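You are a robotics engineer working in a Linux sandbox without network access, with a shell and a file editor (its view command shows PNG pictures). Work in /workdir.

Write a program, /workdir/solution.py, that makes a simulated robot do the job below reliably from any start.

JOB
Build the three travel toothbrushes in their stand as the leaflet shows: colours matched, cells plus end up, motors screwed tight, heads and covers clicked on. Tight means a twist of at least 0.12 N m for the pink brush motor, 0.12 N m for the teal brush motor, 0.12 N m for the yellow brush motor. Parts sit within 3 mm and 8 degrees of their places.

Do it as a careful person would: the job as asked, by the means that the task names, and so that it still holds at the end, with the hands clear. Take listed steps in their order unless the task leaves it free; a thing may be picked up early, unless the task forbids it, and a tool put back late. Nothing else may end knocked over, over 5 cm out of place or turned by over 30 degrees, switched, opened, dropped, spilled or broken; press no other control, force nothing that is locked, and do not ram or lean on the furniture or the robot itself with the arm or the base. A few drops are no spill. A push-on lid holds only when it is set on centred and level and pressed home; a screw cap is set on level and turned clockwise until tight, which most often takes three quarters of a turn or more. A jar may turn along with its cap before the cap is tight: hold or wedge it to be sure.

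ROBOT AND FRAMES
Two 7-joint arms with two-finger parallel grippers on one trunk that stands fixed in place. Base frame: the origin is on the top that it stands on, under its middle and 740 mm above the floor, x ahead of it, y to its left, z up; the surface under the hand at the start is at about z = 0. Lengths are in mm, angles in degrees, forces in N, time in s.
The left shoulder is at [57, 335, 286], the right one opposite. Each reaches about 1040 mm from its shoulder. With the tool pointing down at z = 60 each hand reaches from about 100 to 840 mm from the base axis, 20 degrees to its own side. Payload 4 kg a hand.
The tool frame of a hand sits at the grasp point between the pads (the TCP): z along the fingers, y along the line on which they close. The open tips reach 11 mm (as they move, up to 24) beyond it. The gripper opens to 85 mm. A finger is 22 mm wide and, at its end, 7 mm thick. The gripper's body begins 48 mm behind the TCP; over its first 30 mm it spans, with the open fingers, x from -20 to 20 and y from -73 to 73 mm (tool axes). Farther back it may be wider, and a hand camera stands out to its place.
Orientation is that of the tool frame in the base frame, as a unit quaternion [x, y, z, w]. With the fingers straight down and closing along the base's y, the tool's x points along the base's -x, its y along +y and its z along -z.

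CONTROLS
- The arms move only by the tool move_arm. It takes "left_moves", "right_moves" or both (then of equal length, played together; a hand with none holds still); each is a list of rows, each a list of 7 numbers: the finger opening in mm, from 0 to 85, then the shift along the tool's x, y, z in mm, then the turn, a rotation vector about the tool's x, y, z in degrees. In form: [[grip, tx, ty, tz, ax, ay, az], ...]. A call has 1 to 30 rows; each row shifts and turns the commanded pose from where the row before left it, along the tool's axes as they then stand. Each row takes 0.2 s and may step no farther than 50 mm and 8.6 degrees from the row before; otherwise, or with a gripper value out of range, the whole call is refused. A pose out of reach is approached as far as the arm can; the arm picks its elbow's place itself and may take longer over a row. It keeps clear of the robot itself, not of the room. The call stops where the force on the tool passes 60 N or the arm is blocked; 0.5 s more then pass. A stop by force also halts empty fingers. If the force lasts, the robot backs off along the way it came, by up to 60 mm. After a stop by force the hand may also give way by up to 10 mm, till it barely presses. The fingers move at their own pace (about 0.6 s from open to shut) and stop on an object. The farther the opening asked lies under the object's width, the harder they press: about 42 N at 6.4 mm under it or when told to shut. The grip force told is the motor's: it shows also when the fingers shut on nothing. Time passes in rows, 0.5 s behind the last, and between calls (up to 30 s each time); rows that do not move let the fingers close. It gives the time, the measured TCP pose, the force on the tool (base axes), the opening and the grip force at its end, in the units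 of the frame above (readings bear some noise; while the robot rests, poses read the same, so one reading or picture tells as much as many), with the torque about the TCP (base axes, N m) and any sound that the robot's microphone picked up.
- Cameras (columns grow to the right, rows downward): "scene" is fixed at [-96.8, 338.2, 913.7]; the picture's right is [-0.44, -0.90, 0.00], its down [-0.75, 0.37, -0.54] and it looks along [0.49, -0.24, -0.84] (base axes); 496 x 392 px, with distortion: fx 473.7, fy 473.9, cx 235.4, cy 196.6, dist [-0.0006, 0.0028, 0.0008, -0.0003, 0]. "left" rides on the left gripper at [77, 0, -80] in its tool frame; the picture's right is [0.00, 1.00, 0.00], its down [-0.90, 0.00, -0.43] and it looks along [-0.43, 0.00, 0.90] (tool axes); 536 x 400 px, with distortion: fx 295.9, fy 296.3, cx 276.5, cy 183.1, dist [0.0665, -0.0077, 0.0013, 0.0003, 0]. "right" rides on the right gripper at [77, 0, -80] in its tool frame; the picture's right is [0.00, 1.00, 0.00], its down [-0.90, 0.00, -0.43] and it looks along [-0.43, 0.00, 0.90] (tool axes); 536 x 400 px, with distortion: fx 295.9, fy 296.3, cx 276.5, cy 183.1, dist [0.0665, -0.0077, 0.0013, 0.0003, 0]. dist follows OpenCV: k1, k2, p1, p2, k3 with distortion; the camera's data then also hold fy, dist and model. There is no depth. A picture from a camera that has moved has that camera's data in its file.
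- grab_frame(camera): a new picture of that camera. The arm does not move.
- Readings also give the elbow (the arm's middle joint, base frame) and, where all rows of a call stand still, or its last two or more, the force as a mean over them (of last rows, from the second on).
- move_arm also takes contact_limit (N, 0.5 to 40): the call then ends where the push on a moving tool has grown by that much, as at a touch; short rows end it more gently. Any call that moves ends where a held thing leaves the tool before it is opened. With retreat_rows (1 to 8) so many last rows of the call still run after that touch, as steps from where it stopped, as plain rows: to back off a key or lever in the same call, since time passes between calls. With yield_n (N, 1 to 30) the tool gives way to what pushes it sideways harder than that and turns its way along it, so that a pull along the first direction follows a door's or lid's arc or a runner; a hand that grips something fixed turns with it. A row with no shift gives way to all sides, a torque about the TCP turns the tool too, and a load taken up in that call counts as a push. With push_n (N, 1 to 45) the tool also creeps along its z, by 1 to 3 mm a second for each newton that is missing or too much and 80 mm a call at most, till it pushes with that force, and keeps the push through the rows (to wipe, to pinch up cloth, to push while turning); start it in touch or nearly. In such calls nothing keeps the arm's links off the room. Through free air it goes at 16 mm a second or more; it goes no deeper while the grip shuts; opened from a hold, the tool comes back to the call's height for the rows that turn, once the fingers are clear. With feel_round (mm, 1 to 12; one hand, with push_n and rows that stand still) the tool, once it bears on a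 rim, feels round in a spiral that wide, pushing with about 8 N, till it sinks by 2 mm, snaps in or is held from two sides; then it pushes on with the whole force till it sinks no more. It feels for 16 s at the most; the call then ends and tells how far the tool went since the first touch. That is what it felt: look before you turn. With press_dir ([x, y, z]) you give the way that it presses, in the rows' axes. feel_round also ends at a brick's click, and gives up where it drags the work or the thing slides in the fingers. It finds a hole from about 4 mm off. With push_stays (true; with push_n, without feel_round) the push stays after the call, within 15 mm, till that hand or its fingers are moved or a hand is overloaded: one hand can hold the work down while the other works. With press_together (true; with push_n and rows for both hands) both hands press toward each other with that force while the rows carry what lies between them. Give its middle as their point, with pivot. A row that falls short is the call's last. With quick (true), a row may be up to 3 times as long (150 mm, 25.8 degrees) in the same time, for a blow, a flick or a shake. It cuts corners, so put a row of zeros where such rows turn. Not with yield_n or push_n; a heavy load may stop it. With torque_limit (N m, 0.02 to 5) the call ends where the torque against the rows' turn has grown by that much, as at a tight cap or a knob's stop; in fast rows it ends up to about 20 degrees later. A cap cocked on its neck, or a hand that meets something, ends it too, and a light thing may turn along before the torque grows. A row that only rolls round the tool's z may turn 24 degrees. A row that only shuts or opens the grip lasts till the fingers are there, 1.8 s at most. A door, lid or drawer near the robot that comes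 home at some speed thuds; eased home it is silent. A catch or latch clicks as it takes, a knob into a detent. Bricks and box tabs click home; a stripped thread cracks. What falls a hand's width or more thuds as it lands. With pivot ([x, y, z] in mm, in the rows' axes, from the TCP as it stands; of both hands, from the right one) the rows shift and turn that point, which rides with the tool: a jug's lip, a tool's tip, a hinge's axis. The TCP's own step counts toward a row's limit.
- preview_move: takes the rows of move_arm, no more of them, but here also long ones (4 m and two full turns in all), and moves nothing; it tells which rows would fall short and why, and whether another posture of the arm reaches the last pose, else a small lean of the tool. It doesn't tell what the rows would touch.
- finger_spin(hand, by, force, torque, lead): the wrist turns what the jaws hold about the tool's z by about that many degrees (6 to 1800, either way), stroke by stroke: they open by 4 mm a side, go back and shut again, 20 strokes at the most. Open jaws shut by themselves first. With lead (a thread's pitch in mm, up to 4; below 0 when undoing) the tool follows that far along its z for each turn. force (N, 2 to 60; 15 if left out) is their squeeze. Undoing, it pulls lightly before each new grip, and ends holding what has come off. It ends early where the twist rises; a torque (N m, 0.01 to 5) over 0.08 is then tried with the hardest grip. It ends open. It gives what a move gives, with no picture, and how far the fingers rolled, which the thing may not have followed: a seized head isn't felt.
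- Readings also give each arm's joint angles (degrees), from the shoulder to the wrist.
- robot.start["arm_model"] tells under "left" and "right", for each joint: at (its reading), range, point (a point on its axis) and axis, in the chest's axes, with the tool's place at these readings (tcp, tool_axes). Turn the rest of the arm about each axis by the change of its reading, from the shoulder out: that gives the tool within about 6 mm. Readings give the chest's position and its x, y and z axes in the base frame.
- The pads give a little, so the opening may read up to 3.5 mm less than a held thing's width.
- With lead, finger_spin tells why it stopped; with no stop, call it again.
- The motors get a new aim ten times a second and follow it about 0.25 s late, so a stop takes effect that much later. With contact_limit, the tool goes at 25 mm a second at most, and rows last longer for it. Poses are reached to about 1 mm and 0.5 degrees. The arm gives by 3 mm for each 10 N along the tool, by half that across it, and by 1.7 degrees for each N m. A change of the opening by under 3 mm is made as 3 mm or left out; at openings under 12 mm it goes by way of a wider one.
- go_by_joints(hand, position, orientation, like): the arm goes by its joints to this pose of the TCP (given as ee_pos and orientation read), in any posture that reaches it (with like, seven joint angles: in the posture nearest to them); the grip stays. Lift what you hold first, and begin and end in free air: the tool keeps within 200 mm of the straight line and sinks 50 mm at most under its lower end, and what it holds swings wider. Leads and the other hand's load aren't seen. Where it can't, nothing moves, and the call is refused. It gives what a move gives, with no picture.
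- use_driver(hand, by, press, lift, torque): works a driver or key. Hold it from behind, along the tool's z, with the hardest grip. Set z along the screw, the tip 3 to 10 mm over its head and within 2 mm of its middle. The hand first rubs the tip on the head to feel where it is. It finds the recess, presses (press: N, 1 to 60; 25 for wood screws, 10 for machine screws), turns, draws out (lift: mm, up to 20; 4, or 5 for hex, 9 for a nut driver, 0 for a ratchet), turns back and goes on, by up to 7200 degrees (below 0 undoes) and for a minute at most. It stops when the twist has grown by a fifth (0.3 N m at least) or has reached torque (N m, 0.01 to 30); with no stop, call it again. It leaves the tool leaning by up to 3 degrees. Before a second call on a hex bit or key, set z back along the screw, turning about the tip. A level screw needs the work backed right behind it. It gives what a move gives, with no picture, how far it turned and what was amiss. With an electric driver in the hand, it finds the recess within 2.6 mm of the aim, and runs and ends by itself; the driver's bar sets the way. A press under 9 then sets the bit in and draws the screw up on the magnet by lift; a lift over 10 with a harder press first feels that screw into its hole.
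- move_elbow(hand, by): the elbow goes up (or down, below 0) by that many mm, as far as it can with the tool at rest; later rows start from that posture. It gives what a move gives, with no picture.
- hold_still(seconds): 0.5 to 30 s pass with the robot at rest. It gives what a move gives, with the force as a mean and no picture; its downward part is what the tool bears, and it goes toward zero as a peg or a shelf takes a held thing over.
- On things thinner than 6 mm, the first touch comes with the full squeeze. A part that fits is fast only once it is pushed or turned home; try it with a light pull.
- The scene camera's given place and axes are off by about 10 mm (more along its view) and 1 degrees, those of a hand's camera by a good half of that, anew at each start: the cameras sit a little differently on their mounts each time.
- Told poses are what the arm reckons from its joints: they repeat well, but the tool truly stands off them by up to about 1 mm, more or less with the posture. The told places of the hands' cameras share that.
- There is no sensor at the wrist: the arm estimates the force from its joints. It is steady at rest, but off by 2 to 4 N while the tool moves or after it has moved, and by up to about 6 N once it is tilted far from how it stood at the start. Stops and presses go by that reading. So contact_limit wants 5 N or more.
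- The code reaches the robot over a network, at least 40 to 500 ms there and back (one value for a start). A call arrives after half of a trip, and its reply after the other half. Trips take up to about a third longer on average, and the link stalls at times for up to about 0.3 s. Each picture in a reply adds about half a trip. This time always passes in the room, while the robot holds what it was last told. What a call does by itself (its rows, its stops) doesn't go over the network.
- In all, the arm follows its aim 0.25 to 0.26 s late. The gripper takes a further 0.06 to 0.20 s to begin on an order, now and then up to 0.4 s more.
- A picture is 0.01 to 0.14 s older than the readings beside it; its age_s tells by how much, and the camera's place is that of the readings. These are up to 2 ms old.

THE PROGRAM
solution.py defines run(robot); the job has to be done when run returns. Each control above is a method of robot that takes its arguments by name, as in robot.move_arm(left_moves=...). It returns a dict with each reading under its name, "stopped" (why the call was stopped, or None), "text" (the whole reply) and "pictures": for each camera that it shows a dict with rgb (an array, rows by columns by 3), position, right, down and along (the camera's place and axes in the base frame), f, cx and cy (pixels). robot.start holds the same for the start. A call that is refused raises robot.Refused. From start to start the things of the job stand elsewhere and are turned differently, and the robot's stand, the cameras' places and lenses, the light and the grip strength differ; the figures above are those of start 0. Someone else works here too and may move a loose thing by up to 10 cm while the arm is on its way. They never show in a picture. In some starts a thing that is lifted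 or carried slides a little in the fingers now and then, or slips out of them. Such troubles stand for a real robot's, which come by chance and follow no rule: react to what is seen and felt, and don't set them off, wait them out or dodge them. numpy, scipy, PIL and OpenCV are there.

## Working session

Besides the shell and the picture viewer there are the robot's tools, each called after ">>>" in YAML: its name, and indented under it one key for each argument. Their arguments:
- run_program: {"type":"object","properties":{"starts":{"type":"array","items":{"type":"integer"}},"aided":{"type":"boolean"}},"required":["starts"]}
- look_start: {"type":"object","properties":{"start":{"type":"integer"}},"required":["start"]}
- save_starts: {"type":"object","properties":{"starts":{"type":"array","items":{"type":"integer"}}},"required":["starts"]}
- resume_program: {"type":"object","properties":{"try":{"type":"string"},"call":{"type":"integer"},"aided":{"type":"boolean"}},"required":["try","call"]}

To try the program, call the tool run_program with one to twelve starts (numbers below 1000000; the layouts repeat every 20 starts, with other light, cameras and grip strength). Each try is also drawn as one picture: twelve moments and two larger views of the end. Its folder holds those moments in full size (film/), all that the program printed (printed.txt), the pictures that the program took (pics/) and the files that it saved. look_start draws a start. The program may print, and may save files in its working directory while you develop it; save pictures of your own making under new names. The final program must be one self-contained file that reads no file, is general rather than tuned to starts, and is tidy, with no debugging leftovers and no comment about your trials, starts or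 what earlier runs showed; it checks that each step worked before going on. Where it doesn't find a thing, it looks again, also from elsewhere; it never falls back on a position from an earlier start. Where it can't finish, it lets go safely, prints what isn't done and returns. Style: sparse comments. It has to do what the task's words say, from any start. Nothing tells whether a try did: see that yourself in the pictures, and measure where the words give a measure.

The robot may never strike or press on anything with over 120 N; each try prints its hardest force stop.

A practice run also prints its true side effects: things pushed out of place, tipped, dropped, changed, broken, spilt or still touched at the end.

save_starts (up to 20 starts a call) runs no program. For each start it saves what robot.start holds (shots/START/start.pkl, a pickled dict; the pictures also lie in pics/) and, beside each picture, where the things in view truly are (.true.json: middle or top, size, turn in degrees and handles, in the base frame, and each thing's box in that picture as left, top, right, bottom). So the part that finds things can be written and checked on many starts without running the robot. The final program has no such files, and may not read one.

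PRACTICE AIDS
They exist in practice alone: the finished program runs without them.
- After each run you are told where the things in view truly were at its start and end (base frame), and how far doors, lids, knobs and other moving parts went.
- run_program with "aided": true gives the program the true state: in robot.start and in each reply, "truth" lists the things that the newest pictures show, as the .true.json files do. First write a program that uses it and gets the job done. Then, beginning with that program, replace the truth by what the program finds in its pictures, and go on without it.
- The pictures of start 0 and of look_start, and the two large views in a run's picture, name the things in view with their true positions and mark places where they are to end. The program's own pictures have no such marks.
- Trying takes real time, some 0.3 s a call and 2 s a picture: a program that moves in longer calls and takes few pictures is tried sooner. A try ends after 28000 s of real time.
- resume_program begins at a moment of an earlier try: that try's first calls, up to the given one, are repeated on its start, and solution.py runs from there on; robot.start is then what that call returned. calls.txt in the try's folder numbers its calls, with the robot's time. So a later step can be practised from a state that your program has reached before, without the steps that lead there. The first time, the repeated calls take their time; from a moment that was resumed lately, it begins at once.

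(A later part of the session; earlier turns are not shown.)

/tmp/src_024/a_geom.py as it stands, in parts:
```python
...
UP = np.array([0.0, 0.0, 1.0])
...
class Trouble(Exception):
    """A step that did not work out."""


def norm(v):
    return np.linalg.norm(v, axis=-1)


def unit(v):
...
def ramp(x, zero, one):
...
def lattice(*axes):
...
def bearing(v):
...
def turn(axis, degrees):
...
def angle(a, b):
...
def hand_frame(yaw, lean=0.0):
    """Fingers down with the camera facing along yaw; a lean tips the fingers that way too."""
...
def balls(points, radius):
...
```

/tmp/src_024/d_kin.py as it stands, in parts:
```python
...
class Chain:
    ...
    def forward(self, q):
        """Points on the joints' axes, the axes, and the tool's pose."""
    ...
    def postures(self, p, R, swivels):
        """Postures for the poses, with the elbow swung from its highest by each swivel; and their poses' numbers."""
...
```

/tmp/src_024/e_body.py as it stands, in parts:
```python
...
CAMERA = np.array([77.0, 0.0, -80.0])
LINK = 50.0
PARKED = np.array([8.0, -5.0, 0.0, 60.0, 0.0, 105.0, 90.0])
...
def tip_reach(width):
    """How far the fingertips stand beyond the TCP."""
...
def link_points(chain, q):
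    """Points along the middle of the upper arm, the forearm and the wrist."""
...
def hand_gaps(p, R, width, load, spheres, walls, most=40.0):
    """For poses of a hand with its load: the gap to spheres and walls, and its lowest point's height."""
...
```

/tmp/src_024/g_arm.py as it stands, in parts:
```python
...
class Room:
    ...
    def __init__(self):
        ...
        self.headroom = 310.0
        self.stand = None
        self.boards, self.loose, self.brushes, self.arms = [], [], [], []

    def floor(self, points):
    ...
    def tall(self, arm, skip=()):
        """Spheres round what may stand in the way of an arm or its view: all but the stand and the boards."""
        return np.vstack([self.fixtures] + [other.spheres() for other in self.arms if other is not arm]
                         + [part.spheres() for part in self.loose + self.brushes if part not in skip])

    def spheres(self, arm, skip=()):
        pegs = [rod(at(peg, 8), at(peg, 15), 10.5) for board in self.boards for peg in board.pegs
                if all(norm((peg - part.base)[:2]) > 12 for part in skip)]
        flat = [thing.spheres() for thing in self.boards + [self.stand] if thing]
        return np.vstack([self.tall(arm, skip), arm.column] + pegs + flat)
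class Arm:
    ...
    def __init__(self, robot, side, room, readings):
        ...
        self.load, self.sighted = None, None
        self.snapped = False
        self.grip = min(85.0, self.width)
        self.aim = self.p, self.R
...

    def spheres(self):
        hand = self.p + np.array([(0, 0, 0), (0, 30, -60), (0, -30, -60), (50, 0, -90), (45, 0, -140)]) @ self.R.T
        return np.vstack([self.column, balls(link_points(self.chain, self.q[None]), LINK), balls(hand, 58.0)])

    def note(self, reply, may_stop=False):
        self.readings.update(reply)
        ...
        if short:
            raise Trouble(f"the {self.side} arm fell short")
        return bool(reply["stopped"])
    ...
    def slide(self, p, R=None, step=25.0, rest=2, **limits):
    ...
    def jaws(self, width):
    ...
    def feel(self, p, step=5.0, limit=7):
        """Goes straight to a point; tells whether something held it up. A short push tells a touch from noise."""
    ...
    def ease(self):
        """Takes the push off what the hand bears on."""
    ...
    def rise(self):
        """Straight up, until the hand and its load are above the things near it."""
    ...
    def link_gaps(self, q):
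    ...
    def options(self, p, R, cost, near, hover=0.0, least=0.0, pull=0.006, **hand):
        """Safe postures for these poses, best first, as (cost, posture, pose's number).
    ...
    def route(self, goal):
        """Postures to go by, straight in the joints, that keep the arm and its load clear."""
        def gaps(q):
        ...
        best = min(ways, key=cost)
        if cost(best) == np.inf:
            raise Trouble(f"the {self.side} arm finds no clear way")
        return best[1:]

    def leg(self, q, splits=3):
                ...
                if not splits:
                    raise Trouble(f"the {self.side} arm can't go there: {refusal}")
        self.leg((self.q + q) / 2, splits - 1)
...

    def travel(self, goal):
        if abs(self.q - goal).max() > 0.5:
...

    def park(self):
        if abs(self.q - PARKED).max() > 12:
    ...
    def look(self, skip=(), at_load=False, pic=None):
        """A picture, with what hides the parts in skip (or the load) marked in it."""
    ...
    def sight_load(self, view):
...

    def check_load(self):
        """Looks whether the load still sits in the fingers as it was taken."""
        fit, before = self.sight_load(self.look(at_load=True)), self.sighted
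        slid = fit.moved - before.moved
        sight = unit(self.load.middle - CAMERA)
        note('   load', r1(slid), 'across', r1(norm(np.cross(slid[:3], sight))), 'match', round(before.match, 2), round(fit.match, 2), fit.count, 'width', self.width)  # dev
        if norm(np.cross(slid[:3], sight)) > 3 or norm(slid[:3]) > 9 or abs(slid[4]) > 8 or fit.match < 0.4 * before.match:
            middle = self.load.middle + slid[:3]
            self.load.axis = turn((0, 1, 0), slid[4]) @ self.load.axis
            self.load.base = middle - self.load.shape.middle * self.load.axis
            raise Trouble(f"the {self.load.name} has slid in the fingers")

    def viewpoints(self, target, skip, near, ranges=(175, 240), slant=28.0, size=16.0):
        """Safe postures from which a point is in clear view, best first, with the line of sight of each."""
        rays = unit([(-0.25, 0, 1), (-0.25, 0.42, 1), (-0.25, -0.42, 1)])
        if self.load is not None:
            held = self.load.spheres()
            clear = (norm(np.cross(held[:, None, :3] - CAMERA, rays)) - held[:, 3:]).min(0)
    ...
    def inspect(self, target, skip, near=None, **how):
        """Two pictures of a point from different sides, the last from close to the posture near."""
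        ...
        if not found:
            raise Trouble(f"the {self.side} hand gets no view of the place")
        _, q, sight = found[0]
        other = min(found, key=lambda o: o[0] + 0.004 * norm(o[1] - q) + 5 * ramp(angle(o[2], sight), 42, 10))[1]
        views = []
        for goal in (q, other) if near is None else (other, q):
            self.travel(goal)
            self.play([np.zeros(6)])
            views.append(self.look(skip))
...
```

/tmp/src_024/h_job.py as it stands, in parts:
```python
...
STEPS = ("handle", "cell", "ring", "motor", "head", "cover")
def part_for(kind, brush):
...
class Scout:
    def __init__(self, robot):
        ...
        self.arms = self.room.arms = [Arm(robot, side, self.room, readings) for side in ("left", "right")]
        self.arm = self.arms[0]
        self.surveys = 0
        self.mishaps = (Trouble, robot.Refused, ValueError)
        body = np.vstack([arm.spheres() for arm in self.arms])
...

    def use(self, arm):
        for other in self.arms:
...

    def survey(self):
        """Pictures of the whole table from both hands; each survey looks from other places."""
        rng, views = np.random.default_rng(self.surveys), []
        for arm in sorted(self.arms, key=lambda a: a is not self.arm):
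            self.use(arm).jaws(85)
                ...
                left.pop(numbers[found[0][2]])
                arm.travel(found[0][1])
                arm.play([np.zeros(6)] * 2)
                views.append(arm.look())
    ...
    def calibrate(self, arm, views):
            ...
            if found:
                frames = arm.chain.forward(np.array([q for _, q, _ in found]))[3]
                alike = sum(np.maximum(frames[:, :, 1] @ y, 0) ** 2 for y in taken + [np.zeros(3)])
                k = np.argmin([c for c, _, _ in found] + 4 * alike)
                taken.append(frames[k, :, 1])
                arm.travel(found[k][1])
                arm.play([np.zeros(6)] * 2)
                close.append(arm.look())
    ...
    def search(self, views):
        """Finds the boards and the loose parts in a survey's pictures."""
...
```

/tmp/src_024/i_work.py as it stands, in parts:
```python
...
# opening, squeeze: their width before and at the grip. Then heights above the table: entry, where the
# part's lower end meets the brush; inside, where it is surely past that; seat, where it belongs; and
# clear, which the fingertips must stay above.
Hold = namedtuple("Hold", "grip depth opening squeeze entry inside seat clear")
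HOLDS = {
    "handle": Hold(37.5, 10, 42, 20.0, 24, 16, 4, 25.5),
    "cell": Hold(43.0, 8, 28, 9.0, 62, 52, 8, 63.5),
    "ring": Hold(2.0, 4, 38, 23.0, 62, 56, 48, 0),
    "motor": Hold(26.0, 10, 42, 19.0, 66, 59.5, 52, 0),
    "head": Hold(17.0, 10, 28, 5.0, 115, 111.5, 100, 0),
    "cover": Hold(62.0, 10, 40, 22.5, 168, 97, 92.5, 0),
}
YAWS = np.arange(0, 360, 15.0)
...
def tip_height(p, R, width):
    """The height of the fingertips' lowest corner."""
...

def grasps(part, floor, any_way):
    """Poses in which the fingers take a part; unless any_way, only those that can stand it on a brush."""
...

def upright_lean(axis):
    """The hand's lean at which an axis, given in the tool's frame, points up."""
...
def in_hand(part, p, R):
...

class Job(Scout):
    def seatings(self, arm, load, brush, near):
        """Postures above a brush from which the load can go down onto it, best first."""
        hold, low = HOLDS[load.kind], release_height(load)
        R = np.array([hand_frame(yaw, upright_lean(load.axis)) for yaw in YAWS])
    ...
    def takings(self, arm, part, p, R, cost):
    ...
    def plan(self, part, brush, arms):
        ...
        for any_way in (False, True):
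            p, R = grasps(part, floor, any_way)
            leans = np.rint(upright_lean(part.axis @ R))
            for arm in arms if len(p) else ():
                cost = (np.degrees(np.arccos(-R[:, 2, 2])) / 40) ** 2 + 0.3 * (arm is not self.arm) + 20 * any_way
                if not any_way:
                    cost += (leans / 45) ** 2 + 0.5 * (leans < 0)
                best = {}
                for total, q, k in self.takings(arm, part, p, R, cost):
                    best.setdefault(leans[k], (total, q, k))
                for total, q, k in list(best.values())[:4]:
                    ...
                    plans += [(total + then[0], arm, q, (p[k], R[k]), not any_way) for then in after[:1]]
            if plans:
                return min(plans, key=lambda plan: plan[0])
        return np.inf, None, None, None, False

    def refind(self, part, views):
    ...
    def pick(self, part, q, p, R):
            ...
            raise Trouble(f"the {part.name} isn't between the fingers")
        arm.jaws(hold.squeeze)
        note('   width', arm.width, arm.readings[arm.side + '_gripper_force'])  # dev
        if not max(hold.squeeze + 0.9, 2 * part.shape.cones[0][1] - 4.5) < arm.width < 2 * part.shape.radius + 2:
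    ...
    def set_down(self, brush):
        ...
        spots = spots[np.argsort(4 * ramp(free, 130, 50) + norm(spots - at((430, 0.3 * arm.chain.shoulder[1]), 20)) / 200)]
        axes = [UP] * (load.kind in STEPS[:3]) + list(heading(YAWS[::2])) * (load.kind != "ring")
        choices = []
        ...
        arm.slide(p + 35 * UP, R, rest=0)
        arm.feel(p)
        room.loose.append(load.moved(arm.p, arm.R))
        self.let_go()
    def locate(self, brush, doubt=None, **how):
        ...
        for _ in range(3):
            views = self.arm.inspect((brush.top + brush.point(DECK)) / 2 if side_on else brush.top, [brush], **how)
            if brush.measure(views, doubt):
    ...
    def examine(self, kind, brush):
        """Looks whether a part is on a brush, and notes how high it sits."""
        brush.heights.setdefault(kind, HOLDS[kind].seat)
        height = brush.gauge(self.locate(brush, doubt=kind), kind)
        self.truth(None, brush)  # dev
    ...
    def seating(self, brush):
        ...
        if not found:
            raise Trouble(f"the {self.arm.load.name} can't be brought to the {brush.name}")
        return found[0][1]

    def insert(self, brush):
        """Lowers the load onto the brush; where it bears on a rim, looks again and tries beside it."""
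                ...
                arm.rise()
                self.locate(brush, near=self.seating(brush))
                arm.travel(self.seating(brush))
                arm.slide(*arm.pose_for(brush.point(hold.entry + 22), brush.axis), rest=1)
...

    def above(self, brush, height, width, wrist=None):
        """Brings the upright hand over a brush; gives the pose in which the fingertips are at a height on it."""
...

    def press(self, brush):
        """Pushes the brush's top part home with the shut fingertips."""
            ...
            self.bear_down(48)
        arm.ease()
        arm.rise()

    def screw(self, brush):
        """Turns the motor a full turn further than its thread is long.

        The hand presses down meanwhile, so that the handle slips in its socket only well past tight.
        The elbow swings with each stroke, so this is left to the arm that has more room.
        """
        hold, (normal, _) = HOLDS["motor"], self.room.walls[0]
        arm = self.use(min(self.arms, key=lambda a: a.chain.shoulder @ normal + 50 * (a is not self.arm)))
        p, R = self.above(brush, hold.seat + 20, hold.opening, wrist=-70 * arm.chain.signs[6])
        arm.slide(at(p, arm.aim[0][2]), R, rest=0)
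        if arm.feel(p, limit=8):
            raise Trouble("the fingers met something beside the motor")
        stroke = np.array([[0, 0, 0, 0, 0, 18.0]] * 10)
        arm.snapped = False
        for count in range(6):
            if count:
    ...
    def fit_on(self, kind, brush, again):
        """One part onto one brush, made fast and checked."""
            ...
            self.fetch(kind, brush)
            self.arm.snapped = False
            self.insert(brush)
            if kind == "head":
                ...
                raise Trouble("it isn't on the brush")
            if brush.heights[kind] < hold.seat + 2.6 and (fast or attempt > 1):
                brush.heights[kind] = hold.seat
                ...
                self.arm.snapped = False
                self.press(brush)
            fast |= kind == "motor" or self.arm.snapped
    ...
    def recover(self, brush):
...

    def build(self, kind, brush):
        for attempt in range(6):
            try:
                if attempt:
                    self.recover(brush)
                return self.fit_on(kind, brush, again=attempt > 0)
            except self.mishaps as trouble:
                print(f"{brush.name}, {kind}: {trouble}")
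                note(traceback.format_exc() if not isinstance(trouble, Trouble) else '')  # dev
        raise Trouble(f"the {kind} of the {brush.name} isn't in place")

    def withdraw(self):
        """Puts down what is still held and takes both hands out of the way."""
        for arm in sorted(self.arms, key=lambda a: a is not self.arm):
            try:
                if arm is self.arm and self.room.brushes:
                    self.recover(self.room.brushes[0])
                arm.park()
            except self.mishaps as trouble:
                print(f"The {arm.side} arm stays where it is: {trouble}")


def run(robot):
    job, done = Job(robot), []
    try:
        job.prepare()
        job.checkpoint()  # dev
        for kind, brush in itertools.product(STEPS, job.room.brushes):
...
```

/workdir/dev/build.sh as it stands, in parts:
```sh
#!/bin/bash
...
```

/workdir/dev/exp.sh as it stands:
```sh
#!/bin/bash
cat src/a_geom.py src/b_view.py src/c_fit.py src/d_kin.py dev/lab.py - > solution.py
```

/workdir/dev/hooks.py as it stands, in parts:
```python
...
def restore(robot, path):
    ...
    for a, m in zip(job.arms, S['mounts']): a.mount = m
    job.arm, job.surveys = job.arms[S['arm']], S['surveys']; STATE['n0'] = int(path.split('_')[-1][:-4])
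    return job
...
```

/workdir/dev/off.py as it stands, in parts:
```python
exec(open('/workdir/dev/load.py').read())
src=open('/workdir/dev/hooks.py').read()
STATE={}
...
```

```bash
cd /workdir && python3 - <<'E'
exec(open('dev/ed.py').read())
sub('a_geom.py','''    """A step that did not work out."""
''','''    """A step that did not work out."""


class Balk(Trouble):
    """The arm at work can't get to a place, where the other one might."""
''')
# room
sub('g_arm.py','''        self.stand = None
''','''        self.stand = self.busy = None
''')
sub('g_arm.py','''        """Spheres round what may stand in the way of an arm or its view: all but the stand and the boards."""
        return np.vstack([self.fixtures] + [other.spheres() for other in self.arms if other is not arm]
                         + [part.spheres() for part in self.loose + self.brushes if part not in skip])
''','''        """Spheres round what may stand in the way of an arm or its view: all but the stand and the boards.

        The busy arm counts as parked, as it will be when the other one moves.
        """
        others = [other.spheres(PARKED if other is self.busy else None) for other in self.arms if other is not arm]
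        parts = [part.spheres() for part in self.loose + self.brushes if part not in skip]
        return np.vstack([self.fixtures] + others + parts)
''')
between('g_arm.py','    def spheres(self):\n        hand =','    def note(','''    def spheres(self, q=None):
        q = np.array([self.q if q is None else q])
        _, _, p, R = self.chain.forward(q)
        hand = p + np.array([(0, 0, 0), (0, 30, -60), (0, -30, -60), (50, 0, -90), (45, 0, -140)]) @ R[0].T
        return np.vstack([self.column, balls(link_points(self.chain, q), LINK), balls(hand, 58.0)])

''')
sub('g_arm.py','''        self.snapped = False
''','''        self.snapped, self.balks = False, 0
''')
sub('g_arm.py','raise Trouble(f"the {self.side} arm fell short")','raise Balk(f"the {self.side} arm fell short")')
sub('g_arm.py','raise Trouble(f"the {self.side} arm finds no clear way")','raise Balk(f"the {self.side} arm finds no clear way")')
sub('g_arm.py','''raise Trouble(f"the {self.side} arm can't go there''','''raise Balk(f"the {self.side} arm can't go there''')
sub('g_arm.py','raise Trouble(f"the {self.side} hand gets no view','raise Balk(f"the {self.side} hand gets no view')
between('g_arm.py','    def check_load(self):','    def viewpoints(','''    def check_load(self):
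        """Looks whether the load still sits in the fingers where it is thought to, or as it looked when taken."""
        fit, before = self.sight_load(self.look(at_load=True)), self.sighted
        sight = unit(self.load.middle - CAMERA)

        def amount(slid):
            return max(norm(np.cross(slid[:3], sight)) / 3, norm(slid[:3]) / 9, abs(slid[4]) / 8)

        slid = min(fit.moved, fit.moved - before.moved, key=amount)
        note('   load', r1(slid), 'amount', r1(amount(slid), 2), 'match', round(before.match, 2), round(fit.match, 2), fit.count, 'width', self.width)  # dev
        if amount(slid) > 1 or fit.match < 0.4 * before.match:
            middle = self.load.middle + slid[:3]
            self.load.axis = turn((0, 1, 0), slid[4]) @ self.load.axis
            self.load.base = middle - self.load.shape.middle * self.load.axis
            raise Trouble(f"the {self.load.name} has slid in the fingers")

''')
sub('h_job.py','''        self.arm = self.arms[0]
''','''        self.room.busy = self.arms[0]
''')
between('h_job.py','    def use(self, arm):','    def survey(self):','''    arm = property(lambda self: self.room.busy)

    def willing(self):
        """The arms, the one at work first unless it has been balked more often."""
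        return sorted(self.arms, key=lambda arm: (arm.balks, arm is not self.arm))

    def use(self, arm):
        for other in self.arms:
            if other is not arm:
                self.room.busy = other
                other.park()
        self.room.busy = arm
        return arm

''')
sub('h_job.py','for arm in sorted(self.arms, key=lambda a: a is not self.arm):','for arm in self.willing():')

sub('i_work.py','''# part's lower end meets the brush; inside, where it is surely past that; seat, where it belongs; and
# clear, which the fingertips must stay above.
Hold = namedtuple("Hold", "grip depth opening squeeze entry inside seat clear")
HOLDS = {
    "handle": Hold(37.5, 10, 42, 20.0, 24, 16, 4, 25.5),
    "cell": Hold(43.0, 8, 28, 9.0, 62, 52, 8, 63.5),
    "ring": Hold(2.0, 4, 38, 23.0, 62, 56, 48, 0),
    "motor": Hold(26.0, 10, 42, 19.0, 66, 59.5, 52, 0),
    "head": Hold(17.0, 10, 28, 5.0, 115, 111.5, 100, 0),
    "cover": Hold(62.0, 10, 40, 22.5, 168, 97, 92.5, 0),
}''','''# part's lower end meets the brush; inside, where it is surely past that; seat, where it belongs; home,
# the highest that pictures may show it there; and clear, which the fingertips must stay above.
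Hold = namedtuple("Hold", "grip depth opening squeeze entry inside seat home clear")
HOLDS = {
    "handle": Hold(37.5, 10, 42, 20.0, 24, 16, 4, 6.6, 25.5),
    "cell": Hold(43.0, 8, 28, 9.0, 62, 52, 8, 10.6, 63.5),
    "ring": Hold(2.0, 4, 38, 23.0, 62, 56, 48, 50.6, 0),
    "motor": Hold(26.0, 10, 42, 19.0, 66, 59.5, 52, 53.8, 0),
    "head": Hold(17.0, 10, 28, 5.0, 115, 111.5, 100, 104, 0),
    "cover": Hold(62.0, 10, 40, 22.5, 168, 97, 92.5, 95.1, 0),
}''')
between('i_work.py','def grasps(part, floor, any_way):','def upright_lean','''def flat_on(part, floor):
    return part.kind == "ring" and part.base[2] < floor + 4


def grasps(part, floor, any_way):
    """Poses in which the fingers take a part, and what speaks against each.

    Unless any_way, only those that can stand it on a brush.
    """
    hold, grips, sides = HOLDS[part.kind], [HOLDS[part.kind].grip], [0]
    if flat_on(part, floor):
        R, sides = [hand_frame(yaw) for yaw in YAWS], [0, -6, 6]
    elif part.lying:
        R = [hand_frame(bearing(way * part.axis), lean) for way in (1, -1) for lean in range(-60, 46, 15)]
        grips = part.shape.middle * np.array([1, 0.6, 1.4]) if any_way else grips
    else:
        upward = part.axis * np.sign(part.axis[2])
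        tilt = turn(np.cross(UP, upward), angle(UP, upward) * (angle(UP, upward) > 6))
        R = [tilt @ hand_frame(yaw, lean) for yaw in YAWS for lean in (-30, -15, 0, 15, 30, 45, 60)]
        grips = grips if part.axis[2] > 0 else [max(12, part.shape.length - 55)]
    k, grip, side = lattice(range(len(R)), grips, sides).T
    R = np.array(R)[k.astype(int)]
    p = part.base + np.outer(grip, part.axis) + side[:, None] * R[:, :, 0]
    p += (hold.depth - tip_reach(hold.squeeze)) * R[:, :, 2]
    support = max(floor, part.base[2] + 5 if part.kind == "head" and not part.lying else 0)
    p[:, 2] += np.maximum(support + 1.5 - tip_height(p, R, hold.squeeze), 0)
    cost = (np.degrees(np.arccos(-R[:, 2, 2])) / 40) ** 2 + (abs(side) + abs(grip - grips[0])) / 6
    keep = any_way | (abs(upright_lean(part.axis @ R)) < 62)
    return p[keep], R[keep], cost[keep]


''')
sub('i_work.py','''            p, R = grasps(part, floor, any_way)
            leans = np.rint(upright_lean(part.axis @ R))
            for arm in arms if len(p) else ():
                cost = (np.degrees(np.arccos(-R[:, 2, 2])) / 40) ** 2 + 0.3 * (arm is not self.arm) + 20 * any_way
                if not any_way:
                    cost += (leans / 45) ** 2 + 0.5 * (leans < 0)
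                best = {}
                for total, q, k in self.takings(arm, part, p, R, cost):
''','''            p, R, cost = grasps(part, floor, any_way)
            leans = np.rint(upright_lean(part.axis @ R))
            cost += 20 if any_way else (leans / 45) ** 2 + 0.5 * (leans < 0)
            cost += max(self.setbacks - 1, 0) * np.random.default_rng(self.setbacks).random(len(p))
            for arm in arms if len(p) else ():
                best = {}
                for total, q, k in self.takings(arm, part, p, R, cost + 0.3 * (arm is not self.arm) + 12 * arm.balks):
''')
sub('i_work.py','''            if plans:
                return min(plans, key=lambda plan: plan[0])
        return np.inf, None, None, None, False
''','''            if any(plan[0] < 20 for plan in plans):
                break
        return min(plans, key=lambda plan: plan[0], default=(np.inf, None, None, None, False))
''')
sub('i_work.py','''class Job(Scout):
''','''class Job(Scout):
    setbacks = 0  # in the step at hand; the more there are, the more the choice of a hold is varied

''')
sub('i_work.py','''        arm.jaws(hold.squeeze)
        note('   width\'''','''        if flat_on(part, self.room.floor(part.middle[None])[0]):
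            arm.slide(arm.aim[0] - 2.5 * UP)
        arm.jaws(hold.squeeze)
        note('   width\'''')
sub('i_work.py','axes = [UP] * (load.kind in STEPS[:3]) + list(','axes = [UP] + list(')
sub('i_work.py','''        arm.feel(p)
        room.loose.append''','''        arm.feel(p - 2 * UP)
        arm.ease()
        room.loose.append''')
sub('i_work.py','self.arm.inspect((brush.top + brush.point(DECK)) / 2 if side_on else brush.top, [brush], **how)','self.arm.inspect(brush.point(0.75 * brush.top[2]) if side_on else brush.top, [brush], **how)')
sub('i_work.py','''        brush.heights.setdefault(kind, HOLDS[kind].seat)
        height''','''        self.use(self.willing()[0])
        brush.heights.setdefault(kind, HOLDS[kind].seat)
        height''')
sub('i_work.py','''raise Trouble(f"the {self.arm.load.name} can't be brought''','''raise Balk(f"the {self.arm.load.name} can't be brought''')
between('i_work.py','    def above(self,','    def press(self','''    def above(self, brush, height, width, arms, wrist=0):
        """Brings the first upright hand that can over a brush; gives the pose with its fingertips at a height."""
        R = np.array([hand_frame(yaw) for yaw in YAWS])
        p = brush.point(height + tip_reach(width))
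        for arm in arms:
            found = arm.options(np.tile(p, (len(R), 1)), R, np.zeros(len(R)), arm.q, hover=brush.top[2] + 20 - height,
                                pull=0 if wrist else 0.006, width=max(width, 1), skip=[brush])
            if found:
                _, q, k = min(found, key=lambda o: o[0] + bool(wrist) * abs(o[1][6] * arm.chain.signs[6] - wrist) / 15)
                self.use(arm).jaws(width)
                arm.travel(q)
                return p, R[k]
        raise Trouble(f"no hand can get over the {brush.name}")

''')
sub('i_work.py','''        arm = self.arm
        p, R = self.above(brush, brush.top[2] + 6, 0.0)
''','''        p, R = self.above(brush, brush.top[2] + 6, 0.0, self.willing())
        arm = self.arm
        arm.snapped = False
''')
sub('i_work.py','''        arm.ease()
        arm.rise()

    def screw''','''        arm.ease()
        arm.rise()
        arm.jaws(HOLDS["cover"].opening)

    def screw''')
sub('i_work.py','''        The elbow swings with each stroke, so this is left to the arm that has more room.
        """
        hold, (normal, _) = HOLDS["motor"], self.room.walls[0]
        arm = self.use(min(self.arms, key=lambda a: a.chain.shoulder @ normal + 50 * (a is not self.arm)))
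        p, R = self.above(brush, hold.seat + 20, hold.opening, wrist=-70 * arm.chain.signs[6])
''','''        The elbow swings with each stroke, so an arm by the wall comes last and takes short strokes.
        """
        hold, (normal, _) = HOLDS["motor"], self.room.walls[0]
        cramped = {arm: arm.chain.shoulder @ normal > 200 for arm in self.arms}
        p, R = self.above(brush, hold.seat + 20, hold.opening, sorted(self.willing(), key=cramped.get), wrist=-70)
        arm = self.arm
''')
sub('i_work.py','''        stroke = np.array([[0, 0, 0, 0, 0, 18.0]] * 10)
        arm.snapped = False
        for count in range(6):''','''        stroke = np.array([[0, 0, 0, 0, 0, 18.0]] * (4 if cramped[arm] else 10))
        arm.snapped = False
        for count in range(round(3 * 360 / stroke.sum())):''')
sub('i_work.py','brush.heights[kind] < hold.seat + 2.6 and','brush.heights[kind] < hold.home and')
sub('i_work.py','''                self.arm.snapped = False
                self.press(brush)''','''                self.press(brush)''')
between('i_work.py','    def build(self, kind, brush):','def run(robot)','''    def build(self, kind, brush):
        for arm in self.arms:
            arm.balks = 0
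        for self.setbacks in range(7):
            try:
                if self.setbacks:
                    self.recover(brush)
                return self.fit_on(kind, brush, again=self.setbacks > 0)
            except self.mishaps as trouble:
                self.arm.balks += isinstance(trouble, Balk)
                print(f"{brush.name}, {kind}: {trouble}")
                note(traceback.format_exc() if not isinstance(trouble, Trouble) else '')  # dev
        raise Trouble(f"the {kind} of the {brush.name} isn't in place")

    def withdraw(self):
        """Puts down what is still held and takes both hands out of the way."""
        for arm in sorted(self.arms, key=lambda a: a is not self.arm):
            self.room.busy = arm
            try:
                if self.room.brushes:
                    self.recover(self.room.brushes[0])
                arm.park()
            except self.mishaps as trouble:
                print(f"The {arm.side} arm stays where it is: {trouble}")


''')
s=open('dev/hooks.py').read().replace("job.arm, job.surveys = job.arms[S['arm']]","r.busy, job.surveys = job.arms[S['arm']]"); open('dev/hooks.py','w').write(s)
E
cat > /tmp/t15.py <<'E'
exec(open('/workdir/dev/off.py').read())
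# offline plans
job=job_at('024',11,1053); room=job.room
for p in room.loose:
    b=[b for b in room.brushes if b.colour==p.colour][0]; t=time.time()
    for arms in ([job.arms[0]],[job.arms[1]]):
        c,a,q,pose,fits=job.plan(p,b,arms); print(p.name,r1(p.middle,0),r1(p.axis),arms[0].side,round(c,1),fits,q is not None and r1(q,0),round(time.time()-t,1))
job=job_at('024',10,501); room=job.room
print([(p.name,r1(p.base)) for p in room.loose if p.kind=='ring'])
E
python3 /tmp/t15.py; ls runs/024_start10/state* runs/024_start9/state* runs/024_start15/state* runs/024_start3/state*; W=200 dev/lg.sh 024 10 | sed -n '/== ring pink/,+14p'
```

```text
pink cover [14.0, 125.0, 11.0] [1.0, 0.2, 0.0] left 4.1 True [5.0, 52.0, -37.0, 135.0, -20.0, 45.0, 149.0] 0.2
pink cover [14.0, 125.0, 11.0] [1.0, 0.2, 0.0] right 3.2 True [68.0, 48.0, 1.0, 87.0, -39.0, 76.0, 142.0] 0.5
yellow cover [194.0, -144.0, 12.0] [-0.1, -1.0, -0.0] left 7.9 True [86.0, 61.0, 17.0, 48.0, -4.0, 100.0, -158.0] 0.1
yellow cover [194.0, -144.0, 12.0] [-0.1, -1.0, -0.0] right 21.3 False [66.0, 29.0, -1.0, 117.0, 11.0, 63.0, 11.0] 0.3
teal cover [5.0, -155.0, 12.0] [-1.0, 0.2, 0.0] left 20.7 False [88.0, 37.0, 2.0, 92.0, -19.0, 56.0, -66.0] 0.2
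teal cover [5.0, -155.0, 12.0] [-1.0, 0.2, 0.0] right 24.1 False [4.0, 52.0, -37.0, 141.0, -20.0, 40.0, 152.0] 0.3
[]
runs/024_start10/state_129.pkl
runs/024_start10/state_172.pkl
runs/024_start10/state_215.pkl
runs/024_start10/state_262.pkl
runs/024_start10/state_349.pkl
runs/024_start10/state_392.pkl
runs/024_start10/state_432.pkl
runs/024_start10/state_501.pkl
runs/024_start10/state_84.pkl
runs/024_start15/state_126.pkl
runs/024_start15/state_164.pkl
runs/024_start15/state_207.pkl
runs/024_start15/state_251.pkl
runs/024_start15/state_293.pkl
runs/024_start15/state_338.pkl
runs/024_start15/state_377.pkl
runs/024_start15/state_417.pkl
runs/024_start15/state_466.pkl
runs/024_start15/state_85.pkl
runs/024_start3/state_126.pkl
runs/024_start3/state_168.pkl
runs/024_start3/state_213.pkl
runs/024_start3/state_255.pkl
runs/024_start3/state_300.pkl
runs/024_start3/state_341.pkl
runs/024_start3/state_384.pkl
runs/024_start3/state_428.pkl
runs/024_start3/state_469.pkl
runs/024_start3/state_575.pkl
runs/024_start3/state_736.pkl
runs/024_start3/state_83.pkl
runs/024_start3/state_843.pkl
runs/024_start3/state_895.pkl
runs/024_start3/state_942.pkl
runs/024_start9/state_1018.pkl
runs/024_start9/state_1086.pkl
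runs/024_start9/state_1183.pkl
runs/024_start9/state_124.pkl
runs/024_start9/state_168.pkl
runs/024_start9/state_229.pkl
runs/024_start9/state_275.pkl
runs/024_start9/state_321.pkl
runs/024_start9/state_364.pkl
runs/024_start9/state_401.pkl
runs/024_start9/state_443.pkl
runs/024_start9/state_487.pkl
runs/024_start9/state_620.pkl
runs/024_start9/state_739.pkl
runs/024_start9/state_83.pkl
runs/024_start9/state_870.pkl
runs/024_start9/state_917.pkl
runs/024_start9/state_967.pkl
[830|69|501] == ring pink brush
[912|80|545] search: boards 2 missing [] weak []
[912|81|545]   plan ring right 2.4 True
[937|82|552]    refind ring [348.4, 109.9, 1.9] [0.01, -0.0, 1.0] 0.9 0.7
[947|82|559]    at grasp [0.0, -0.6, -0.1] 0.47 0.46 lean 29.9
[948|82|560]    width 23.7 0.1
[948|82|560] !! pink brush, ring: the fingers missed the ring
[948|82|560] 
[960|83|569]    measure pink brush [251.6, 72.8, 61.8] [0.6, -1.0] 0.9 260
[960|83|569]    gauge ring 50.6 0.32 84
[960|83|569]    TRUE [('handle', [0.7, -0.4], 4.0, 0, -146.0), ('cell', [0.7, -0.4], 8.0, 0, -87.0)]
[960|83|569]   plan ring right 2.2 True
[970|83|576]    refind ring [348.7, 110.1, 1.6] [0.03, -0.0, 1.0] 0.89 0.71
[980|84|583]    at grasp [-0.0, -0.5, -0.2] 0.54 0.46 lean 29.9
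[982|84|584]    width 23.7 0.1
```

```bash
cd /workdir && cat > /tmp/t16.py <<'E'
exec(open('/workdir/dev/off.py').read())
job=job_at('024',11,1053); room=job.room; arm=job.arms[0]; room.busy=arm
p=[p for p in room.loose if p.name=='teal cover'][0]; b=[b for b in room.brushes if b.colour==p.colour][0]
c,a,q,pose,fits=job.plan(p,b,[arm])
found=arm.viewpoints(p.middle,[p],q); _,q1,sight=found[0]
other = min(found, key=lambda o: o[0] + 0.004 * norm(o[1] - q1) + 5 * ramp(angle(o[2], sight), 42, 10))[1]
for g in (q,q1,other):
    P=arm.chain.forward(g[None]); t=time.time()
    try: r=[r1(x,0) for x in arm.route(g)]
    except Trouble as e: r=e
    print(r1(g,0),r1(P[2][0],0),'links',r1(arm.link_gaps(g[None])),'hand',r1(arm.hand_gaps(*P[2:])),r,round(time.time()-t,1))
    Q=np.linspace(PARKED,g,12); P=arm.chain.forward(Q); print('  links',r1(arm.link_gaps(Q),0),'hand',r1(arm.hand_gaps(*P[2:])[0],0)); print('  ',r1(P[2],0))
E
python3 /tmp/t16.py
```

```text
[88.0, 37.0, 2.0, 92.0, -19.0, 56.0, -66.0] [9.0, -155.0, 124.0] links [59.5] hand [[37.5], [111.4]] [[88.0, 37.0, 2.0, 92.0, -19.0, 56.0, -66.0]] 0.0
  links [253.0, 253.0, 253.0, 252.0, 202.0, 153.0, 109.0, 76.0, 79.0, 114.0, 71.0, 60.0] hand [40.0, 40.0, 40.0, 40.0, 40.0, 40.0, 40.0, 40.0, 40.0, 40.0, 37.0, 38.0]
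   [[383.0, 283.0, 595.0], [407.0, 225.0, 561.0], [417.0, 162.0, 524.0], [413.0, 98.0, 484.0], [395.0, 34.0, 442.0], [363.0, -24.0, 399.0], [320.0, -75.0, 354.0], [266.0, -117.0, 308.0], [205.0, -146.0, 262.0], [140.0, -163.0, 216.0], [73.0, -166.0, 170.0], [9.0, -155.0, 124.0]]
[88.0, 39.0, 0.0, 92.0, -18.0, 55.0, -62.0] [-5.0, -152.0, 107.0] links [54.9] hand [[13.3], [94.2]] [[88.0, 39.0, 0.0, 92.0, -18.0, 55.0, -62.0]] 0.0
  links [253.0, 253.0, 253.0, 252.0, 197.0, 147.0, 100.0, 71.0, 83.0, 102.0, 64.0, 55.0] hand [40.0, 40.0, 40.0, 40.0, 40.0, 40.0, 40.0, 40.0, 40.0, 40.0, 35.0, 13.0]
   [[383.0, 283.0, 595.0], [408.0, 224.0, 560.0], [419.0, 160.0, 522.0], [415.0, 94.0, 481.0], [396.0, 29.0, 437.0], [363.0, -30.0, 392.0], [317.0, -82.0, 345.0], [261.0, -123.0, 297.0], [198.0, -151.0, 249.0], [130.0, -166.0, 201.0], [62.0, -166.0, 154.0], [-5.0, -152.0, 107.0]]
[77.0, 39.0, -24.0, 97.0, 20.0, 49.0, 56.0] [38.0, -146.0, 101.0] links [77.9] hand [[40.0], [90.8]] [[77.0, 39.0, -24.0, 97.0, 20.0, 49.0, 56.0]] 0.0
  links [253.0, 253.0, 253.0, 252.0, 200.0, 144.0, 96.0, 81.0, 105.0, 117.0, 80.0, 78.0] hand [40.0, 40.0, 40.0, 40.0, 40.0, 40.0, 40.0, 40.0, 40.0, 40.0, 40.0, 40.0]
   [[383.0, 283.0, 595.0], [412.0, 234.0, 558.0], [429.0, 179.0, 518.0], [433.0, 121.0, 475.0], [423.0, 61.0, 430.0], [400.0, 4.0, 383.0], [363.0, -48.0, 335.0], [314.0, -92.0, 286.0], [255.0, -126.0, 237.0], [187.0, -147.0, 190.0], [114.0, -154.0, 144.0], [38.0, -146.0, 101.0]]
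```

```bash
cd /workdir && cat >> dev/off.py <<'E'
def moves(run,s):
    out=[]
    with open(glob.glob(f'/workdir/runs/{run}_start{s}*/moves.pks')[0],'rb') as f:
        while True:
            try: out.append(pickle.load(f))
            except Exception: break
    return out
def pose_at(job,run,s,n):
    m=[m for m in moves(run,s) if m[0]<=n][-1]; job.arms[0].readings.update(m[4])
    for a in job.arms: a.aim=a.p,a.R; a.grip=a.width
E
cat > /tmp/t16.py <<'E'
exec(open('/workdir/dev/off.py').read())
job=job_at('024',11,1053); room=job.room; arm=job.arms[0]; room.busy=arm
pose_at(job,'024',11,1054); print(arm.q,arm.p,job.arms[1].q,arm.width)
p=[p for p in room.loose if p.name=='teal cover'][0]; b=[b for b in room.brushes if b.colour==p.colour][0]
c,a,q,pose,fits=job.plan(p,b,[arm])
found=arm.viewpoints(p.middle,[p],q); _,q1,sight=found[0]
other = min(found, key=lambda o: o[0] + 0.004 * norm(o[1] - q1) + 5 * ramp(angle(o[2], sight), 42, 10))[1]
for g in (q,q1,other):
    P=arm.chain.forward(g[None]); t=time.time()
    try: r=[r1(x,0) for x in arm.route(g)]
    except Trouble as e: r=e
    print(r1(g,0),r1(P[2][0],0),'links',r1(arm.link_gaps(g[None])),'hand',r1(arm.hand_gaps(*P[2:])),r,round(time.time()-t,1))
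    Q=np.linspace(arm.q,g,12); P=arm.chain.forward(Q); print('  links',r1(arm.link_gaps(Q),0),'hand',r1(arm.hand_gaps(*P[2:])[0],0)); print('  ',r1(P[2],0))
E
python3 /tmp/t16.py
```

```text
[ 30.9  50.3  -0.5  55.4  -0.2 104.4  -1.2] [461.4  83.4 201.7] [ 10.7  -5.2   2.   60.3   0.6 104.8  89.7] 40.3
[88.0, 37.0, 2.0, 92.0, -19.0, 56.0, -66.0] [9.0, -155.0, 124.0] links [59.7] hand [[25.0], [100.1]] [[31.0, 49.0, -0.0, 50.0, -0.0, 112.0, -1.0], [88.0, 37.0, 2.0, 92.0, -19.0, 56.0, -66.0]] 0.1
  links [236.0, 213.0, 167.0, 127.0, 98.0, 82.0, 83.0, 99.0, 103.0, 73.0, 58.0, 60.0] hand [22.0, 3.0, 6.0, 31.0, 40.0, 40.0, 40.0, 40.0, 40.0, 40.0, 40.0, 25.0]
   [[461.0, 83.0, 202.0], [434.0, 41.0, 192.0], [403.0, 1.0, 182.0], [367.0, -35.0, 173.0], [327.0, -67.0, 165.0], [285.0, -95.0, 157.0], [241.0, -117.0, 150.0], [195.0, -135.0, 144.0], [148.0, -148.0, 138.0], [101.0, -155.0, 133.0], [54.0, -158.0, 129.0], [9.0, -155.0, 124.0]]
[84.0, 33.0, 0.0, 92.0, -18.0, 58.0, -75.0] [26.0, -155.0, 164.0] links [69.2] hand [[40.0], [139.7]] [[31.0, 49.0, -0.0, 50.0, -0.0, 112.0, -1.0], [84.0, 33.0, 0.0, 92.0, -18.0, 58.0, -75.0]] 0.1
  links [236.0, 214.0, 168.0, 127.0, 95.0, 75.0, 71.0, 82.0, 107.0, 92.0, 73.0, 69.0] hand [22.0, 3.0, 8.0, 35.0, 40.0, 40.0, 40.0, 40.0, 40.0, 40.0, 40.0, 40.0]
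   [[461.0, 83.0, 202.0], [435.0, 43.0, 196.0], [405.0, 5.0, 190.0], [371.0, -30.0, 185.0], [334.0, -61.0, 181.0], [294.0, -88.0, 177.0], [251.0, -111.0, 173.0], [207.0, -129.0, 171.0], [162.0, -143.0, 168.0], [117.0, -152.0, 166.0], [71.0, -156.0, 165.0], [26.0, -155.0, 164.0]]
[100.0, 44.0, 0.0, 69.0, 5.0, 81.0, 18.0] [-6.0, -173.0, 164.0] links [21.1] hand [[29.9], [139.7]] the left arm finds no clear way 2.4
  links [236.0, 200.0, 139.0, 87.0, 49.0, 38.0, 58.0, 81.0, 21.0, -24.0, -23.0, 21.0] hand [22.0, 7.0, 4.0, 30.0, 40.0, 40.0, 40.0, 40.0, -2.0, -22.0, -30.0, 30.0]
   [[461.0, 83.0, 202.0], [436.0, 41.0, 198.0], [406.0, 1.0, 193.0], [372.0, -36.0, 189.0], [334.0, -69.0, 186.0], [293.0, -98.0, 182.0], [248.0, -123.0, 178.0], [201.0, -143.0, 175.0], [151.0, -159.0, 172.0], [100.0, -169.0, 169.0], [47.0, -174.0, 167.0], [-6.0, -173.0, 164.0]]
```

```bash
cd /workdir && python3 - <<'E'
exec(open('dev/ed.py').read())
sub('g_arm.py','''        """Postures to go by, straight in the joints, that keep the arm and its load clear."""''','''        """Postures to go by, straight in the joints, that keep the arm and its load clear; if any are found."""''')
sub('g_arm.py','''        if cost(best) == np.inf:
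            raise Balk(f"the {self.side} arm finds no clear way")
        return best[1:]
''','''        return best[1:] if cost(best) < np.inf else []
''')
between('g_arm.py','    def travel(self, goal):','    def park(self)','''    def travel(self, *goals):
        """Goes to the first of these postures to which there is a clear way."""
        if abs(self.q - goals[0]).max() < 0.5:
            return
        self.rise()
        way = []
        for _ in range(4):
            if goals and not way:
                way = self.route(goals[0])
                goals = [q for q in goals if norm(q - goals[0]) > 30]
        if not way:
            raise Balk(f"the {self.side} arm finds no clear way")
        for q in way:
            self.leg(q)

''')
sub('g_arm.py','''        other = min(found, key=lambda o: o[0] + 0.004 * norm(o[1] - q) + 5 * ramp(angle(o[2], sight), 42, 10))[1]
        views = []
        for goal in (q, other) if near is None else (other, q):
            self.travel(goal)
''','''        aside = sorted(found, key=lambda o: o[0] + 0.004 * norm(o[1] - q) + 5 * ramp(angle(o[2], sight), 42, 10))
        views = []
        for options in (found, aside) if near is None else (aside, found):
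            self.travel(*[option[1] for option in options])
''')
sub('h_job.py','''                arm.travel(found[0][1])
''','''                arm.travel(*[option[1] for option in found])
''')
sub('h_job.py','''                frames = arm.chain.forward(np.array([q for _, q, _ in found]))[3]
                alike = sum(np.maximum(frames[:, :, 1] @ y, 0) ** 2 for y in taken + [np.zeros(3)])
                k = np.argmin([c for c, _, _ in found] + 4 * alike)
                taken.append(frames[k, :, 1])
                arm.travel(found[k][1])
''','''                costs, postures, _ = map(np.array, zip(*found))
                sides = arm.chain.forward(postures)[3][:, :, 1]
                alike = sum(np.maximum(sides @ y, 0) ** 2 for y in taken)
                arm.travel(*postures[np.argsort(costs + 4 * alike)])
                taken.append(arm.R[:, 1])
''')
sub('i_work.py','''        return found[0][1]

    def insert''','''        return [option[1] for option in found]

    def insert''')
sub('i_work.py','''near=self.seating(brush))
                arm.travel(self.seating(brush))''','''near=self.seating(brush)[0])
                arm.travel(*self.seating(brush))''')
E
cat > /tmp/t17.py <<'E'
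exec(open('/workdir/dev/replay.py').read())
for s in (9,15):
    job,V,T=surveyed('024',s); job.search(V); room=job.room; room.headroom=82.
    for a in job.arms:
        _,_,p,R=a.chain.forward(PARKED[None]); r=a.readings
        r[a.side+'_joint angles']=PARKED.copy(); r[a.side+'_ee_pos']=p[0]; r[a.side+'_orientation']=Rotation.from_matrix(R[0]).as_quat(); a.aim=p[0],R[0]
    for kind,brush in itertools.product(STEPS,room.brushes):
        c=[p for p in room.loose if (p.kind,p.colour)==part_for(kind,brush)]
        (cost,arm,q,pose,fits),p=min(((job.plan(p,brush,job.arms),p) for p in c),key=lambda e:e[0][0])
        if cost>5 or kind=='cover': print(s,p.name,r1(p.middle,0),r1(p.axis),arm and arm.side,round(cost,1),fits,pose and r1(upright_lean(p.axis@pose[1])))
        room.loose.remove(p); brush.heights[kind]=HOLDS[kind].seat
job=job_at('024',10,501); room=job.room
p=Part('ring',None,np.array([348.4,109.9,-0.1]),UP); room.loose.append(p)
c,a,q,pose,fits=job.plan(p,room.brushes[2],job.arms); print(c,a.side,fits,r1(pose[0]),r1(pose[1],2),r1(in_hand(p,*pose).base))
E
python3 /tmp/t17.py
```

```text
9 teal motor [193.0, 185.0, 15.0] [-0.9, 0.4, -0.0] right 20.6 False -90.7
9 yellow motor [433.0, 125.0, 14.0] [0.1, -1.0, 0.0] right 20.6 False 89.6
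9 teal cover [172.0, 71.0, 14.0] [0.7, 0.7, 0.0] right 3.5 True 44.4
9 pink cover [54.0, -101.0, 14.0] [-0.9, 0.4, -0.0] left 21.9 False -105.8
9 yellow cover [205.0, -69.0, 21.0] [-0.3, -1.0, 0.0] left 24.9 False -89.5
15 teal motor [173.0, -151.0, 13.0] [0.9, -0.3, 0.0] left 20.4 False 89.3
15 teal cover [478.0, 176.0, 13.0] [0.5, 0.9, -0.0] left 4.0 True 60.3
15 yellow cover [306.0, -151.0, 22.0] [-1.0, 0.2, -0.0] left 6.3 True 45.1
15 pink cover [115.0, 41.0, 13.0] [-1.0, 0.2, -0.0] left 20.8 False 105.3
2.1727446559141375 right True [348.4, 103.9, 25.4] [[0.0, 1.0, 0.0], [1.0, -0.0, 0.0], [0.0, 0.0, -1.0]] [6.0, 0.0, 25.5]
```

```bash
cd /workdir && dev/build.sh ""
```

```text
(no output)
```

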